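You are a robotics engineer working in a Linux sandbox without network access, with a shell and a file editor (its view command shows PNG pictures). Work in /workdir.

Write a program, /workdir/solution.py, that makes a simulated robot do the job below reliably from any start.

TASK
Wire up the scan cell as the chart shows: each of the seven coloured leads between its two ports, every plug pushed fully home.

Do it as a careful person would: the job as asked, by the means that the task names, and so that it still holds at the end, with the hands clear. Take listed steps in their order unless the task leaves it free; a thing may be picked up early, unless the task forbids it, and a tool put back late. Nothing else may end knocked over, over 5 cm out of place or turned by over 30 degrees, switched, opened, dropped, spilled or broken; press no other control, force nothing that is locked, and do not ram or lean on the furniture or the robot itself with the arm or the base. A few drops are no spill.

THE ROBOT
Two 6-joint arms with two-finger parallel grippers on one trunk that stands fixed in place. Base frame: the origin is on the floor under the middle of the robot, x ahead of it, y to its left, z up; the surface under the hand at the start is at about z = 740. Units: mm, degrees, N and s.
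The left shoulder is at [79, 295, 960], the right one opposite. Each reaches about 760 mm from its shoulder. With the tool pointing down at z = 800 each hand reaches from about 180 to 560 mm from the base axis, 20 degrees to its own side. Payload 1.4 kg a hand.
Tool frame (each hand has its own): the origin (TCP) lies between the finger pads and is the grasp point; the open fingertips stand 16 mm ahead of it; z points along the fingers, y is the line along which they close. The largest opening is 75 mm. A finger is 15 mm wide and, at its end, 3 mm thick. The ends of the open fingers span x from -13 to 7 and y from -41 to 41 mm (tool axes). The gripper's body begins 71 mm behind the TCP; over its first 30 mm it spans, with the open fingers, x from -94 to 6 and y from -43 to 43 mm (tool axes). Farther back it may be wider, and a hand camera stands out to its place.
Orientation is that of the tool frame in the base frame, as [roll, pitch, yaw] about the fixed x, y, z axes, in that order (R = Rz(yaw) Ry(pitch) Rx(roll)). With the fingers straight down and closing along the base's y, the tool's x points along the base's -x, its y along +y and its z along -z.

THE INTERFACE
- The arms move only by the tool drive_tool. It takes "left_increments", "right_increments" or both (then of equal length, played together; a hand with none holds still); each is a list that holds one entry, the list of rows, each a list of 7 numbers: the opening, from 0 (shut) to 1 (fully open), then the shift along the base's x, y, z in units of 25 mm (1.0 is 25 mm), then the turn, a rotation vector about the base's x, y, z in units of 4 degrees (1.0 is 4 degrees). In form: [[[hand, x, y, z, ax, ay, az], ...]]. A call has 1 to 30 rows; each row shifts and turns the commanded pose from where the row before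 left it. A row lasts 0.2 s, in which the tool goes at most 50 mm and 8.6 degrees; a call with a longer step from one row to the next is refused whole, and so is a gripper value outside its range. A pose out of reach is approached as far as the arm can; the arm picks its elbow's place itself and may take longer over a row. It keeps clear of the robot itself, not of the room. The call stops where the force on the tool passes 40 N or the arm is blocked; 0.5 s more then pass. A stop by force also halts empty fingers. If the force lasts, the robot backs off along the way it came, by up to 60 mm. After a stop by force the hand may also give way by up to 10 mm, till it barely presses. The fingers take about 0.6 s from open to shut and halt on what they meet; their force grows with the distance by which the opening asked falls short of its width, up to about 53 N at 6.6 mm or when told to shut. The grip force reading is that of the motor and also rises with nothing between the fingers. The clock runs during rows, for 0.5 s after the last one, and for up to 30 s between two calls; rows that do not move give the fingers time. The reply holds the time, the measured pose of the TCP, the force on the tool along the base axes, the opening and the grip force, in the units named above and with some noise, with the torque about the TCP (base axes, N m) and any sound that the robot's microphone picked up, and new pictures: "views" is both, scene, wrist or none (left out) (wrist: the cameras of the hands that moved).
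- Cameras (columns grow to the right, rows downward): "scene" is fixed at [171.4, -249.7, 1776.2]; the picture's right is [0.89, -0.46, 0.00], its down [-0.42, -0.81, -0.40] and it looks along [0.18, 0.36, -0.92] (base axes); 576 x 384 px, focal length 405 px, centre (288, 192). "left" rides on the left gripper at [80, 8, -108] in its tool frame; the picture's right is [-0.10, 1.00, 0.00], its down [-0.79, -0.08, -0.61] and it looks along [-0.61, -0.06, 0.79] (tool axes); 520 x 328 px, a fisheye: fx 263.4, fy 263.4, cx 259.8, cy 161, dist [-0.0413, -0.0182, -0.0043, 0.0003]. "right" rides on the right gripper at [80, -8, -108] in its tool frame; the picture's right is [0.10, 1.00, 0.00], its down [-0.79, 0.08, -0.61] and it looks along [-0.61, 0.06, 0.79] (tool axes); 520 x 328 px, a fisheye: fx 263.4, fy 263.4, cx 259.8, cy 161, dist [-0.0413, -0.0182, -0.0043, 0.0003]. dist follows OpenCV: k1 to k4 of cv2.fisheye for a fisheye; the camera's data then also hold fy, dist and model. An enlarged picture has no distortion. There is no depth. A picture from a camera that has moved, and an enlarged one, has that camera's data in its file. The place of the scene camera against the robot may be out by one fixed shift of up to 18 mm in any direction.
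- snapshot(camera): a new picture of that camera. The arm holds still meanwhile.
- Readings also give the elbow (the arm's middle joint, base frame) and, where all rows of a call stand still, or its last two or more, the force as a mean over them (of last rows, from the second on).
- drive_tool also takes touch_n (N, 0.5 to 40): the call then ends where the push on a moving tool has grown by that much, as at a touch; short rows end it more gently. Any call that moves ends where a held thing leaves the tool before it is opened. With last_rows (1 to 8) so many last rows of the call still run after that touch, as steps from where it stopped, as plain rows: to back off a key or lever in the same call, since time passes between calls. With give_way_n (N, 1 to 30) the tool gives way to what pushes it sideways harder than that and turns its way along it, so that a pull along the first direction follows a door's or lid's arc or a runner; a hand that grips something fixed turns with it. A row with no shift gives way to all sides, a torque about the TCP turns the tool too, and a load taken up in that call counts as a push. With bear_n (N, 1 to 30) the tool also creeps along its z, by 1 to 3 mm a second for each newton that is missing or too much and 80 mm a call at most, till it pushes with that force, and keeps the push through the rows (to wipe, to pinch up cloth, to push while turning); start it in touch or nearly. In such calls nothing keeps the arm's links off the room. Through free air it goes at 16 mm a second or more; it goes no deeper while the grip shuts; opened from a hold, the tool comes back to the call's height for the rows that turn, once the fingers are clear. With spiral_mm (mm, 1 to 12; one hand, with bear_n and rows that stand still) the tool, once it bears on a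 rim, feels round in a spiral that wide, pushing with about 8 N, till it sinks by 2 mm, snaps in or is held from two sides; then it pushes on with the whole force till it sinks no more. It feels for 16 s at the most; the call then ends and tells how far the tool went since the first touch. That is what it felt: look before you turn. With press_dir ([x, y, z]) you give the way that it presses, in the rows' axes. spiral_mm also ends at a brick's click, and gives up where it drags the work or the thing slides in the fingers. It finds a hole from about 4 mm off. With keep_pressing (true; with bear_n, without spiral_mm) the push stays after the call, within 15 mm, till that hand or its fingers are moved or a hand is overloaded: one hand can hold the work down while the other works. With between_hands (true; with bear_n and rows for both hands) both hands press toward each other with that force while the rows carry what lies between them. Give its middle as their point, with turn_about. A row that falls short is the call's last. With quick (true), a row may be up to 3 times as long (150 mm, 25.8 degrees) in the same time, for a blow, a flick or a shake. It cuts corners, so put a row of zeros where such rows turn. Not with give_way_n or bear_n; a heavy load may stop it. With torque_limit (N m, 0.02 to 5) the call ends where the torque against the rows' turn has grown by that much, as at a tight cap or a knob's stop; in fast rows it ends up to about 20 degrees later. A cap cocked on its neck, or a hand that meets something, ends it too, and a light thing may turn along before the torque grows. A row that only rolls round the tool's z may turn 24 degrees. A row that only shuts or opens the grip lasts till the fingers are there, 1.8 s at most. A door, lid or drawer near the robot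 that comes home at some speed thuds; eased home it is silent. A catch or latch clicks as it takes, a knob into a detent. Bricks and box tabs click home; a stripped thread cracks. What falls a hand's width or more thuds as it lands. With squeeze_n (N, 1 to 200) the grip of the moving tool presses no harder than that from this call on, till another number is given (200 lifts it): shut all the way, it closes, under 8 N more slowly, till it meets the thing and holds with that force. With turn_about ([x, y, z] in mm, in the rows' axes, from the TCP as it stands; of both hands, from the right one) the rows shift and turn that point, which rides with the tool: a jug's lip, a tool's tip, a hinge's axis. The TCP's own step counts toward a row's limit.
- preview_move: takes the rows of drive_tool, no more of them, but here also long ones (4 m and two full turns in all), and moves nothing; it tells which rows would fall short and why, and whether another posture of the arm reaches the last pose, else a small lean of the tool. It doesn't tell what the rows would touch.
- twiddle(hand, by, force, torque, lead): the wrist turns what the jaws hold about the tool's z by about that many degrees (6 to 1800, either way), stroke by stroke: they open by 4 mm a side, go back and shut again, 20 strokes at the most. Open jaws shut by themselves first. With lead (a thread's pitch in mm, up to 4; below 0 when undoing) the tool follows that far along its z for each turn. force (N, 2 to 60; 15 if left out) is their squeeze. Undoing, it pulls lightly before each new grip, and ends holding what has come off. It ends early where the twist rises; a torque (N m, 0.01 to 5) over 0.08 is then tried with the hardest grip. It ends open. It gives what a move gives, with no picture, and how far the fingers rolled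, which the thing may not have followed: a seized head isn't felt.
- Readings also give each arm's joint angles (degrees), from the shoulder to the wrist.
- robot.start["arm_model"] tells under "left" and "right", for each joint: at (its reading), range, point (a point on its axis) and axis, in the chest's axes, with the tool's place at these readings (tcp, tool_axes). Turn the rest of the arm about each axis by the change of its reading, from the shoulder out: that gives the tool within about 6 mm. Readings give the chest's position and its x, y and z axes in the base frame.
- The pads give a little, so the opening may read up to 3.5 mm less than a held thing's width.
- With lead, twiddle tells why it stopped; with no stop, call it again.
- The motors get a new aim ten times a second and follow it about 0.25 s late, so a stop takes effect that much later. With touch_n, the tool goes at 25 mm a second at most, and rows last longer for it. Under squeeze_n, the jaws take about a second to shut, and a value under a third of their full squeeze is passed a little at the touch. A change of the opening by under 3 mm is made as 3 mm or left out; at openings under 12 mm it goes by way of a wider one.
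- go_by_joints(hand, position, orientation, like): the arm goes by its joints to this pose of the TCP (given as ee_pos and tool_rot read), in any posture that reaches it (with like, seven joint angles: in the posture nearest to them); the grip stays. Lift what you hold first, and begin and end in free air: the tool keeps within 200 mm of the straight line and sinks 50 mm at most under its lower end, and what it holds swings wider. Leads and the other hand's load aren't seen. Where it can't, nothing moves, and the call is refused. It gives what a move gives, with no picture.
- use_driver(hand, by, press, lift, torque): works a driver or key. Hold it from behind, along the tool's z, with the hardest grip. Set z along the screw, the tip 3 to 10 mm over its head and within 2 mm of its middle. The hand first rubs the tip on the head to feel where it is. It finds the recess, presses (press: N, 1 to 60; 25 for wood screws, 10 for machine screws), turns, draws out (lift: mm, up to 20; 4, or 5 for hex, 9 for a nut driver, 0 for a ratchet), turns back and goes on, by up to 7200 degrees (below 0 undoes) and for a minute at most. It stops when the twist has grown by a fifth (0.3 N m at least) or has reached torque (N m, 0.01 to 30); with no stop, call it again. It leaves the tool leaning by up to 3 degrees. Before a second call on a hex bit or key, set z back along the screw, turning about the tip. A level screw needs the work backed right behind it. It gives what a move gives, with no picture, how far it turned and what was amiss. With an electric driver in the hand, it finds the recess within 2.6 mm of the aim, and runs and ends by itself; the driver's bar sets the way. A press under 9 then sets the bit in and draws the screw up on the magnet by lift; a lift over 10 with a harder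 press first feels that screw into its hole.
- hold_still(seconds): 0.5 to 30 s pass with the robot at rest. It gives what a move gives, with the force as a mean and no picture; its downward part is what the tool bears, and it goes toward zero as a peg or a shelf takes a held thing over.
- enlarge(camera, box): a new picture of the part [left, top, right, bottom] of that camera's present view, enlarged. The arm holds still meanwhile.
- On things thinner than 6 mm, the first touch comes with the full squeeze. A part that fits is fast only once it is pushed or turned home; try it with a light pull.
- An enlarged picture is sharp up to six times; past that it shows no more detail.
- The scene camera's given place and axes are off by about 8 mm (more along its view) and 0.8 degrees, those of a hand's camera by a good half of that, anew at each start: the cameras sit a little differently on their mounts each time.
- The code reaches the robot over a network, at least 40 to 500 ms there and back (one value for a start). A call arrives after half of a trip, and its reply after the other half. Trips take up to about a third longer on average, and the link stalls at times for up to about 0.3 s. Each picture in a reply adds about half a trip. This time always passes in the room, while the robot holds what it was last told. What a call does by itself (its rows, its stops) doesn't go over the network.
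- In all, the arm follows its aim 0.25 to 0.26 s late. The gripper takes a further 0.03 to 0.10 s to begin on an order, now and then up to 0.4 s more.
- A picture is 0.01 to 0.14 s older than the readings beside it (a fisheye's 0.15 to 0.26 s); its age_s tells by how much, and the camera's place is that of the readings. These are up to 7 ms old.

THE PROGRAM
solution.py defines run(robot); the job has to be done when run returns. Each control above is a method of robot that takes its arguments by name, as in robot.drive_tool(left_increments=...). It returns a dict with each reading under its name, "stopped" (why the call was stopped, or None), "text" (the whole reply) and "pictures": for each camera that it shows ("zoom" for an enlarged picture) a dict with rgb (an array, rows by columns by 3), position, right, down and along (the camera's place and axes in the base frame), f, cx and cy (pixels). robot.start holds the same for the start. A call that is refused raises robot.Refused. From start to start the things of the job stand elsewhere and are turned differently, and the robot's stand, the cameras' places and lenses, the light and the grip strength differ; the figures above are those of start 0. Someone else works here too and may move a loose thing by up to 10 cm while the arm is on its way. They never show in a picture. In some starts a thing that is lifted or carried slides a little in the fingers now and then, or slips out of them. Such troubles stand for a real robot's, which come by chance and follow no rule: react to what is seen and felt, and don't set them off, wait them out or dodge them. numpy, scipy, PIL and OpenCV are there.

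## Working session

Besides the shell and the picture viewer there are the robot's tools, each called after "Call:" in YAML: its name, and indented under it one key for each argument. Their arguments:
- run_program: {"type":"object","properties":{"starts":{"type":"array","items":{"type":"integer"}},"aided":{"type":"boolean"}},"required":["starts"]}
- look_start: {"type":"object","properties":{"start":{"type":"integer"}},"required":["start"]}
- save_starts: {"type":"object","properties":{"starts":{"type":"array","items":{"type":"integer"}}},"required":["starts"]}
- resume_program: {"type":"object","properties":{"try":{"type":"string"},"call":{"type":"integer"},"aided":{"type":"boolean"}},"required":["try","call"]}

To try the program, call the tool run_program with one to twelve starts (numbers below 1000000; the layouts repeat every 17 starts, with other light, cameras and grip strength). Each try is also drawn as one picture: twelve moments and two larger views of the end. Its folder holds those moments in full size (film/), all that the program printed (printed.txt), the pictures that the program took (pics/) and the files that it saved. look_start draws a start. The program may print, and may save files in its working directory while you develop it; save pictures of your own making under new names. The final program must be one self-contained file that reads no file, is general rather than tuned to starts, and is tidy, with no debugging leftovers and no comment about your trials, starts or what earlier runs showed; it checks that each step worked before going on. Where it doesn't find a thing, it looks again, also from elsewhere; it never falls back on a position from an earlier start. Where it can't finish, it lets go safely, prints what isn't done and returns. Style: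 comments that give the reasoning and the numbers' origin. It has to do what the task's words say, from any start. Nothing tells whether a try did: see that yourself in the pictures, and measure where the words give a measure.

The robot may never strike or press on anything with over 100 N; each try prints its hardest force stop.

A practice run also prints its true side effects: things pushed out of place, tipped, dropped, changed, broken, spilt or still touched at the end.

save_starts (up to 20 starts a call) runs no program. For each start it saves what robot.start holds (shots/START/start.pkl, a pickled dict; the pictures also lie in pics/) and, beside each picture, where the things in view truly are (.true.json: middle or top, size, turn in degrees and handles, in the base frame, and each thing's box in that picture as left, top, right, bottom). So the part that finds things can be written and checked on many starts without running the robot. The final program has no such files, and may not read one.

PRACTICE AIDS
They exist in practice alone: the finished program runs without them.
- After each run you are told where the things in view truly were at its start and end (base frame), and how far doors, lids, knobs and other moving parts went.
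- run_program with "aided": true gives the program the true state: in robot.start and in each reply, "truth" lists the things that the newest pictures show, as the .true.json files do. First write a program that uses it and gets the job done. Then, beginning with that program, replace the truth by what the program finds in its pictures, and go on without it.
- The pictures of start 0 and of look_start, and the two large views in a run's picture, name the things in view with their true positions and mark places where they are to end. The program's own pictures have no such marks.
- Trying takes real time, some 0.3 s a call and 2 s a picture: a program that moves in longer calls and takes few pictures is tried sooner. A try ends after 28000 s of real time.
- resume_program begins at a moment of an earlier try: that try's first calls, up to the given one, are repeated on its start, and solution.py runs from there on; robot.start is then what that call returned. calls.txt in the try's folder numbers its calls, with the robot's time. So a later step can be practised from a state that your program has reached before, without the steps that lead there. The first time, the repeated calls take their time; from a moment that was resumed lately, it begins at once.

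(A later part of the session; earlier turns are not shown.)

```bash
        for lean, reverse in ((LEAN, 0), (10, 0), (LEAN, 180), (10, 180)):
            tool = grasp(plug.pose, lean, reverse)
            for arm in arms:
                if can_take(arm, tool):
                    place = staging_place(self.table, self.arms, arm, plug, inv(tool) @ plug.pose,
                                          port, next_ports)
                    if place is not None:
                        yield arm, lean, reverse, place

    def advance(self, plug, port, next_ports):
        """Plug a plug in, or else bring it to where that can be done; with no port, just
        out of the way. Tells whether it worked."""
        for arm, lean, reverse, place in self.handlings(plug, port, next_ports):
            tool = grasp(plug.pose, lean, reverse)
            if self.table.clearance(apply(tool, hand_surface(22))) > 2:
                break
        else:
            return self.tow(plug, next_ports)
        log("DIRECT" if place is None else "RELAY", arm.side, lean, reverse, place is None or untwist(place))
        found = self.inspect(arm, plug, heading(plug.pose) + reverse)
        if found is None:
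            return False
        hold = body_hold(self.table, found, lean, reverse)
        log("   hold", hold.opening, hold.landing, hold.trouble, between(grasp(found.pose, lean, reverse), hold.tool)[:3])
        if hold.trouble > 12 or abs(heading(inv(plug.pose) @ found.pose)) > 30:
            return self.tow(found, next_ports)
        if not self.pick(arm, found, hold):
            return False
        self.check_held(arm, plug.colour)
        if place is None:
            return self.insert(arm, found, port)
        if not self.carry(arm, found, place @ shift(-15, 0, 45), 0):
            return False
        self.put_down(arm, place)
        return True

    def withdraw(self):
        """Lay down whatever a hand still holds, and park it."""
        for arm in self.arms:
            if arm.opening == 0 and arm.width > 10 and self.held is not None:
                plug = arm.tool() @ self.held
                place = shift(min(plug[0, 3], -120), plug[1, 3], BODY[2]) @ turn(z=heading(plug))
                arm.move(shift(z=45) @ place @ inv(self.held), step=20)
                self.put_down(arm, place)
            arm.opening = max(arm.opening, 16)
            if arm.tip()[2] < 280 or abs(arm.tip()[1] + 40) < 240 or arm.tip()[0] > -260:
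                self.park(arm)
        self.held = None

    def step(self):
        plug, port = choose(self.table, self.setbacks)
        next_ports = self.table.open_ports(plug.colour)
        log("CHOSE", plug.colour, untwist(plug.pose), port)
        colour = plug.colour
        # Clear the way first: under a plugged-in cable a plug is hard to get at.
        for other in self.table.others(plug):
            if covering(port, other.pose[:3, 3]) > 0.6 and self.detours[port] < 3:
                self.detours[port] += 1
                plug, port = other, None
                log("CLEAR", plug.colour, untwist(plug.pose))
                break
        if not self.advance(plug, port, next_ports):
            log("FAILED")
            self.setbacks[colour] += 1
        self.withdraw()

    def work(self):
        if not all(self.calibrate(arm) for arm in self.arms):
            return
        for _ in range(ROUNDS):
            self.table.views = []
            self.table.survey(self.arms)
            if len(self.table.seated) == len(PORT_Y) or not self.table.loose:
                return
            self.step()


ROUNDS = 24


def run(robot):
    job = Job(robot)
    job.work()
    for port in PORT_Y:
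        if port not in job.table.seated:
            print("Not done: no", PORT_COLOUR[port], "plug in", *port)
E
python3 - <<'E'
p='/workdir/src/40_arm.py'; s=open(p).read()
s=s.replace('''    def mount(self, state=None):''','''    def middle(self):
        """The y of the robot's middle."""
        return self.state[self.STAND][1]

    def mount(self, state=None):''')
s=s.replace("np.diag([0.2, 0.2, 0.2, 0.05, 0.05, 0.05]) ** 2","variances(0.2, 0.2, 0.2, 0.05, 0.05, 0.05)")
open(p,'w').write(s)
p='/workdir/dev/tail.py'; s=open(p).read()
a=s.index('_fp=fit_plug')
s=s[:a]+'''_fp=fit_plug
def fit_plug(view,colour,guesses,doubt,*a,**k):
    p=_fp(view,colour,guesses,doubt,*a,**k)
    _pk.dump(('plug',view.n,dict(colour=colour,guesses=guesses if len(guesses)<20 else guesses[:1],doubt=doubt,a=a,T=p.pose,match=p.score,camera=view.camera)),_LF)
    if len(guesses)<20: log('     plug',view.n,colour,p.score,untwist(p.pose),'vs guess',untwist(inv(guesses[0])@p.pose))
    return p
def _wrap(cls,name,after):
    old=getattr(cls,name)
    def new(self,*a,**k):
        r=old(self,*a,**k); after(self,r,*a,**k); return r
    setattr(cls,name,new)
def _sv(j,r,arms,*a):
    log('SURVEY',len(j.seated),' '.join('%s(%.0f,%.0f,%.0f;%.0f)'%(p.colour[:3],*p.pose[:2,3],heading(p.pose),10*p.score) for p in j.loose))
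    _pk.dump(('note',_N[0],dict(seated=set(j.seated),loose=[tuple(p) for p in j.loose],views=[v.n for v in j.views],states=[(a.state,a.spread) for a in arms])),_LF)
_wrap(Table,'survey',_sv)
_wrap(Job,'pick',lambda j,r,arm,*a: log('   pick',r,arm.width))
_JOB=[]
_wrap(Job,'__init__',lambda j,r,*a: _JOB.append(j))
_wrap(Arm,'send',lambda a,r,*x: _pk.dump(('note',_N[0],dict(side=a.side,tool=a.tool(),held=_JOB[0].held)),_LF))
_run=run
def run(robot):
    try: _run(_Rec(robot))
    except Exception: log(_tb.format_exc()); print('CRASH')
    log('cpu',_time.process_time())
'''
open(p,'w').write(s)
E
bash build.sh dev/none.py
```

```text
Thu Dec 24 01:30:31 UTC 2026
```

```bash
cd /workdir && ls . src dev && wc -l src/*.py && cat build.sh
```

```text
.:
__pycache__
build.sh
dev
old
pics
runs
shots
solution.py
src
start0
tmp

dev:
a1.py
a2.py
a3.py
a4.py
a5.py
a6.py
a7.py
a8.py
base.py
brief.sh
c1.py
cal0.py
d1.py
d2.py
e1.py
e2.py
e3.py
e4.py
h1.py
j1.py
j2.py
j3.py
j4.py
k1.py
lg.py
mont.py
none.py
r1.py
show.py
sol.py
t1.py
tail.py
top.py
v0.py
v1.py
v2.py
x1.py
x2.py
x3.py
x4.py
x5.py

src:
10_head.py
20_shapes.py
30_view.py
40_arm.py
45_table.py
48_plan.py
50_job.py
  153 src/10_head.py
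  200 src/20_shapes.py
  242 src/30_view.py
  234 src/40_arm.py
  105 src/45_table.py
  227 src/48_plan.py
  329 src/50_job.py
 1490 total
#!/bin/bash
cd /workdir
if [ $# -gt 0 ]; then cat src/*.py dev/tail.py "$@" > solution.py; else cat src/*.py > solution.py; fi
cat src/*.py > dev/sol.py
python3 -m py_compile solution.py; date
```

```bash
cd /workdir && cat src/10_head.py src/20_shapes.py
```

```text
"""Wire up the scan cell: seven coloured leads, fourteen plugs.

The arms' readings are degrees off, while a port leaves about 1.5 mm of play.
So everything is measured with the hand cameras, by fitting the known shapes
of the devices, the plugs and the fingers to the edges in a picture.

Places are given in the cell frame: origin on the table under the middle of
the controller's front, x into the devices, y to the left, z up. A plug's
frame lies in the middle of its body, with x toward its nose. Poses are 4 x 4
matrices; units are mm, degrees and N.
"""
from collections import Counter
from functools import lru_cache
from typing import NamedTuple

import cv2
import numpy as np
from scipy import fft
from scipy.linalg import block_diag
from scipy.spatial.transform import Rotation


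# ---------------------------------------------------------------- the parts
# Sizes were measured by fitting these shapes to close-ups from many sides.

class Device(NamedTuple):
    y: float             # middle of its front, along the row
    width: float
    pitch: float         # between its ports
    name_height: float   # of the letters on its top
    light: bool          # grey with black print, not dark with white print
    ports: tuple         # from left to right, as labelled


DEVICES = {
    "LINE SENSOR": Device(310, 94.5, 42, 8.64, False, ("DATA", "SYNC")),
    "LIGHT GATE": Device(195, 59.3, 0, 6.21, False, ("OUT",)),
    "SCAN CONTROLLER": Device(0, 254.8, 40, 8.02, True,
                              ("DATA", "SYNC", "GATE", "LAMP", "STAGE", "POWER")),
    "SIGNAL LAMP": Device(-190, 59.3, 0, 5.38, False, ("IN",)),
    "ROTARY STAGE": Device(-295, 94.5, 42, 7.58, False, ("USB", "POWER")),
    "POWER SUPPLY": Device(-415, 94.5, 42, 7.31, True, ("A", "B")),
}
DEVICE_HEIGHT, DEVICE_DEPTH, DEVICE_ROUNDING = 55.7, 74, 2.2
PORT_HEIGHT = 31.5
PORT_Y = {(name, label): d.y + d.pitch * ((len(d.ports) - 1) / 2 - i)
          for name, d in DEVICES.items() for i, label in enumerate(d.ports)}


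class Connector(NamedTuple):
    nose: float          # length of the plug's metal part
    rim: tuple           # outer width and height of the port's bright rim
    keyed: bool          # flat, so that it fits in one attitude only


RJ45 = Connector(13, (14.7, 10.8), True)
USB = Connector(9, (14.9, 7.4), True)
JACK = Connector(14, (6.1, 6.1), False)
BARREL = Connector(10, (8.15, 8.15), False)


class Lead(NamedTuple):
    hue: float           # as an angle from red; black has none
    saturation: float    # the least that it shows, in deep shade or a blurred picture
    connector: Connector
    ports: tuple


# The rows of the chart "SCAN CELL WIRING".
LEADS = {
    "blue": Lead(220, 0.22, RJ45, (("SCAN CONTROLLER", "DATA"), ("LINE SENSOR", "DATA"))),
    "yellow": Lead(50, 0.3, JACK, (("SCAN CONTROLLER", "SYNC"), ("LINE SENSOR", "SYNC"))),
    "green": Lead(128, 0.16, JACK, (("SCAN CONTROLLER", "GATE"), ("LIGHT GATE", "OUT"))),
    "orange": Lead(20, 0.28, JACK, (("SCAN CONTROLLER", "LAMP"), ("SIGNAL LAMP", "IN"))),
    "purple": Lead(270, 0.14, USB, (("SCAN CONTROLLER", "STAGE"), ("ROTARY STAGE", "USB"))),
    "red": Lead(1, 0.28, BARREL, (("SCAN CONTROLLER", "POWER"), ("POWER SUPPLY", "A"))),
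    "black": Lead(None, 0, BARREL, (("ROTARY STAGE", "POWER"), ("POWER SUPPLY", "B"))),
}
PORT_COLOUR = {port: colour for colour, lead in LEADS.items() for port in lead.ports}

BODY = np.array([15, 8, 6.5])   # half the length, width and height of any plug's body
BOOT = 11                       # length of the cone between body and cable
FULL_OPENING = 75
TIP = np.array([5.5, 0, 16])    # tool frame: the fingertips' corner nearest the camera


# ----------------------------------------------------------------- geometry

inv = np.linalg.inv
norm = np.linalg.norm


def pose(rotation, place):
    result = np.eye(4)
    result[:3, :3], result[:3, 3] = rotation, place
    return result


def shift(x=0.0, y=0.0, z=0.0):
    return pose(np.eye(3), (x, y, z))


def turn(x=0.0, y=0.0, z=0.0):
    """The turn by a rotation vector."""
    return pose(cv2.Rodrigues(np.radians(np.array([x, y, z], float)))[0], (0, 0, 0))


def twist(six):
    """The pose with this shift (first three) and rotation vector (last three)."""
    return shift(*six[:3]) @ turn(*six[3:])


def untwist(T):
    return np.r_[T[:3, 3], Rotation.from_matrix(T[:3, :3]).as_rotvec(degrees=True)]


def between(a, b):
    """The shift and the rotation vector, along fixed axes, from pose a to pose b."""
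    return np.r_[(b - a)[:3, 3], untwist(b @ inv(a))[3:]]


def moved(T, way):
    """The inverse of between: the pose that lies this way from T."""
    return pose((turn(*way[3:]) @ T)[:3, :3], T[:3, 3] + way[:3])


def hinge(point, axis, angle):
    rotation = cv2.Rodrigues(axis * np.radians(angle))[0]
    return pose(rotation, point - rotation @ point)


def apply(T, points):
    return np.asarray(points, float) @ T[:3, :3].T + T[:3, 3]


def unit(v):
    return v / np.maximum(norm(v, axis=-1, keepdims=True), 1e-9)


def heading(T):
    return np.degrees(np.arctan2(T[1, 0], T[0, 0]))


def hand_pose(tip, yaw, lean):
    """The tool with its fingertips at tip, pointing down and, by lean, ahead."""
    return shift(*tip) @ turn(z=yaw) @ turn(y=180 - lean) @ shift(*-TIP)


def home_pose(port):
    """Where a plug is when its body meets the device's front."""
    return shift(-BODY[0], PORT_Y[port], PORT_HEIGHT)


# ------------------------------------------------------------------- shapes
# A shape is a table of edge points, one in a row: place (3), direction of
# the edge (3), way to its brighter side (3; zero where unknown).

def edges(points, along, bright):
    ones = np.ones((len(points), 3))
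    return np.c_[points, along * ones, bright * ones]


def grid(xs, ys, zs):
    return np.stack(np.meshgrid(xs, ys, zs, indexing="ij"), -1).reshape(-1, 3).astype(float)


def arc(cx, cy, rx, ry, start, end):
    a = np.radians(np.linspace(start, end, 24))
    return list(zip(cx + rx * np.cos(a), cy + ry * np.sin(a)))


def stem(x):
    return [(x, -9), (x, 109)]


# The labels' bold sans-serif capitals, 100 high: advance and pen strokes.
GLYPHS = {
    " ": (40, []),
    "A": (105, [[(12, -6), (52.5, 106), (93, -6)], [(30, 33), (75, 33)]]),
    "B": (105, [stem(20), [(20, 92), *arc(58, 72, 24, 20, 90, -90), (20, 52),
                           *arc(60, 30, 28, 22, 90, -90), (20, 8)]]),
    "C": (105, [arc(56, 50, 39.5, 43.3, 35, 325)]),
    "D": (105, [stem(20), [(20, 92), *arc(48, 50, 40.5, 42, 90, -90), (20, 8)]]),
    "E": (97, [stem(20), [(20, 92), (80, 92)], [(20, 50.6), (76, 50.6)], [(20, 8), (83, 8)]]),
    "G": (113, [[*arc(57, 50, 40.5, 43.3, 38, 305), (94, 20), (94, 44.6), (69, 44.6)]]),
    "H": (105, [stem(20), stem(85), [(20, 51.5), (85, 51.5)]]),
    "I": (40, [stem(20)]),
    "L": (89, [stem(20), [(20, 8), (76, 8)]]),
    "M": (121, [stem(19.5), stem(101.5), [(24, 106), (60.5, -4), (97, 106)]]),
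    "N": (105, [stem(19.5), stem(85.5), [(20, 104), (85, -4)]]),
    "O": (113, [arc(56.5, 50, 40, 43.3, 0, 360)]),
    "P": (97, [stem(20), [(20, 92), *arc(55, 67.6, 26.5, 24.4, 90, -90), (20, 43.2)]]),
    "R": (105, [stem(20), [(20, 92), *arc(60, 69, 26.5, 23, 90, -90), (20, 46)],
                [(62, 44), (94, -6)]]),
    "S": (97, [[*arc(48.5, 72, 30, 21.5, 15, 255), *arc(48, 28.5, 33, 22, 75, -165)]]),
    "T": (89, [stem(44.4), [(10, 92), (79, 92)]]),
    "U": (105, [[(19, 109), *arc(52.3, 37, 33.3, 30.4, 180, 360), (85.6, 109)]]),
    "W": (137, [[(9, 106), (38.5, -4), (68.6, 104), (99, -4), (128, 106)]]),
    "Y": (97, [[(10, 106), (48.5, 44), (87, 106)], [(48.5, 44), (48.5, -9)]]),
}
KERNING = {"AT": -11, "TA": -11, "LY": -13, "RY": -5, "L ": -3, "Y ": -3}


def typeset(text):
    """The text in ink, 100 px high in a margin of 20, with its foot in row 20."""
    x, strokes = 0, []
    for i, letter in enumerate(text):
        advance, lines = GLYPHS[letter]
        strokes += [np.round((np.array(line) + (x + 20, 20)) * 8).astype(np.int32)
                    for line in lines]
        x += advance + KERNING.get(text[i:i + 2], 0)
    ink = np.zeros((141, x + 41), np.uint8)
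    cv2.polylines(ink, strokes, False, 255, 1, shift=3)
    ink = cv2.dilate(ink, cv2.getStructuringElement(cv2.MORPH_ELLIPSE, (21, 17)))
    ink[:20] = ink[121:] = 0
    return ink


def print_edges(text, middle, up, height, contrast):
    """The outline of a printed text; contrast is 1 for light ink, -1 for dark."""
    ink = typeset(text)
    axes = np.array([(0, -1, 0), up], float)
    parts = []
    for contour in cv2.findContours(ink, cv2.RETR_LIST, cv2.CHAIN_APPROX_NONE)[0]:
        c = contour[:, 0] - (np.array(ink.shape[::-1]) - 1) / 2
        ahead, behind = unit(np.roll(c, -6, 0) - c), unit(c - np.roll(c, 6, 0))
        keep = (np.sum(ahead * behind, 1) > 0.9) & (np.arange(len(c)) % 20 == 10)   # no corners
        along = unit(ahead + behind)[keep]
        parts.append(edges(middle + c[keep] @ axes * height / 100, along @ axes,
                           contrast * (along[:, ::-1] * (1, -1)) @ axes))
    return np.vstack(parts)


def box_outline(half, rounding, eye, spacing):
    """The silhouette of a rounded box about the origin, as seen from eye."""
    core = np.asarray(half) - rounding
    parts = []
    for axis, along in enumerate(np.eye(3)):
        for signs in ((-1, -1), (-1, 1), (1, -1), (1, 1)):
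            out = np.insert(signs, axis, 0)
            if np.sum((eye - out * core) * out > 0) == 1:   # one of its two faces shows
                count = int(2 * core[axis] / spacing)
                points = out * core + np.linspace(-1, 1, count)[:, None] * along * core
                normal = unit(np.cross(along, points - eye))
                normal *= np.sign(normal @ out)[:, None]
                parts.append(edges(points + rounding * normal, along, normal))
    return np.vstack(parts)


@lru_cache(None)
def device_markings(name):
    """A device's port rims and labels: those on its front, and those on its top."""
    device = DEVICES[name]
    contrast = -1 if device.light else 1
    off_centre = 0.23   # all print lies this much to the left
    front = []
    top = [print_edges(name, (22.5, device.y + off_centre, DEVICE_HEIGHT), (1, 0, 0),
                       device.name_height, contrast)]
    for label in device.ports:
        y = PORT_Y[name, label]
        height = {"POWER": 5.97, "STAGE": 6.82}.get(label, 8.05)   # long words are set smaller
        front.append(print_edges(label, (0, y + off_centre, 14.8), (0, 0, 1), height, contrast))
        top.append(print_edges(label, (9, y + off_centre, DEVICE_HEIGHT), (1, 0, 0),
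                               height, contrast))
        connector = LEADS[PORT_COLOUR[name, label]].connector
        if connector.keyed:
            out = np.repeat([(0, 1, 0), (0, 0, 1), (0, -1, 0), (0, 0, -1)], 6, 0)
            ring = out + out[:, [0, 2, 1]] * np.tile(np.linspace(-0.7, 0.7, 6), 4)[:, None]
        else:
            ring = out = np.c_[np.zeros(24), arc(0, 0, 1, 1, 0, 345)]
        # On grey the 0.95 mm rim does not show, but the darker hole in it does.
        half = np.r_[0, connector.rim] / 2 - 0.95 * device.light
        front.append(edges((0, y, PORT_HEIGHT) + ring * half, np.cross(out, (1, 0, 0)),
                           -contrast * out))
    return np.vstack(front), np.vstack(top)


def row_shape(eye):
    """The six devices as seen from eye."""
    parts = []
    for name, device in DEVICES.items():
        half = np.array([DEVICE_DEPTH, device.width, DEVICE_HEIGHT]) / 2
        middle = np.array([half[0], device.y, half[2]])
        box = box_outline(half, DEVICE_ROUNDING, eye - middle, 1.5)
        box[:, :3] += middle
        if device.light:
            box[:, 6:9] = 0   # may be lighter or darker than the table
        # Farther back, flanges, fins and fittings break the outline.
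        parts.append(box[(box[:, 0] < 4) | ((box[:, 0] < 40) & (box[:, 2] > half[2]))])
        front, top = device_markings(name)
        parts.append(front)
        if eye[2] - DEVICE_HEIGHT > 0.25 * abs(eye[0]):   # at a flatter view the top smears
            parts.append(top)
    return np.vstack(parts)


def plug_shape(eye):
    """A plug's body and boot as seen from eye. The nose mirrors its surroundings,
    so it has no edges to rely on."""
    body = box_outline(BODY, 1.8, eye, 0.8)
    ray = unit(body[:, :3] - eye)
    nearest = body[:, :3] - ray * (np.sum(body[:, 1:3] * ray[:, 1:], 1)
                                   / np.sum(ray[:, 1:] ** 2, 1))[:, None]
    parts = [body[(norm(nearest[:, 1:], axis=1) > 5) | (nearest[:, 0] > 3 - BODY[0])]]
    across = unit(np.cross((1, 0, 0), eye))
    part = np.linspace(0.1, 0.9, 10)[:, None]
    for out in (across, -across):
        points = (BODY[0] + part * BOOT) * np.array([-1, 0, 0]) + out * (4.7 - 1.7 * part)
        ray = unit(points - eye)
        cuts = np.sort([(s * (BODY + 0.5) - points) / (ray + 1e-9) for s in (-1, 1)], 0)
        beside_body = cuts[0].max(1) > cuts[1].min(1)
        parts.append(edges(points[beside_body], unit(points[1] - points[0]), out))
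    return np.vstack(parts)


PLUG_HULL = np.vstack([grid((-16, 16), (-9, 9), (-7.5, 7.5)), grid((-30, 27), (-4, 4), (-3, 3))])
PLUG_CORE = np.vstack([grid(range(-12, 13, 4), (-5, 0, 5), 0), grid(range(-28, -15, 2), 0, 0)])

# A finger's outline as its camera sees it, from the front edge of the pad round
# the tip to the outer ridge: tool frame, with y counted outward from the pad.
FINGER = np.array([(-26, 0, -11), (-16.5, 0, 2), (-5.5, 0, 15.5), (5.5, 0, 16),
                   (5.5, 2.4, 16), (5.2, 6.7, -11), (8.4, 23.5, -52.7)])


def open_fingers_shape(_eye):
    parts = []
    for side in (1, -1):
        line = (FINGER + (0, FULL_OPENING / 2, 0)) * (1, side, 1)
        outward = [(-1, 0, 1), (-1, 0, 1), (0, 0, 1), (0, 0, 1), (0, side, 0), (0, side, 0)]
        for a, b, out in zip(line, line[1:], outward):
            parts.append(edges(np.linspace(a, b, 22)[3:-3], unit(b - a), np.array(out)))
    return np.vstack(parts)


def hand_hulls(opening):
    """Convex point sets, in the tool frame, that cover the hand in its own camera."""
    root = np.array([(15, 20, -67), (12, 0, -67), (-66, 0, -67), (-10, 34, -67), (8, 0, -11)])
    hulls = [(piece + (0, opening / 2, 0)) * (1, side, 1) for side in (1, -1)
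             for piece in (np.vstack([FINGER[:6], root[4:]]), np.vstack([FINGER[[0, 5, 6]], root]))]
    return hulls + [grid((-94, 15), range(-60, 61, 20), (-66, -130))]


@lru_cache(None)
def hand_surface(opening):
    """Points all over the fingers, the gripper's body and the camera, in the tool frame."""
    z = np.r_[16:-12:-3, -16:-70:-6]
    front = np.interp(z, (-70, -13, 2, 16), (-67, -27.5, -16.5, -5.5))
    ridge = np.interp(z, FINGER[:3:-1, 2], FINGER[:3:-1, 1])
    finger = np.vstack([np.c_[front + part * (TIP[0] - front), opening / 2 + y, z]
                        for part in (0, 0.5, 1) for y in (0 * z, 2.4 + part * (ridge - 2.4))])
    return np.vstack([finger, finger * (1, -1, 1), grid((-94, -44, 6), (-45, 45), (-71, -110)),
                      grid((40, 70, 105), (-30, 0, 30), (-90, -130))])
```

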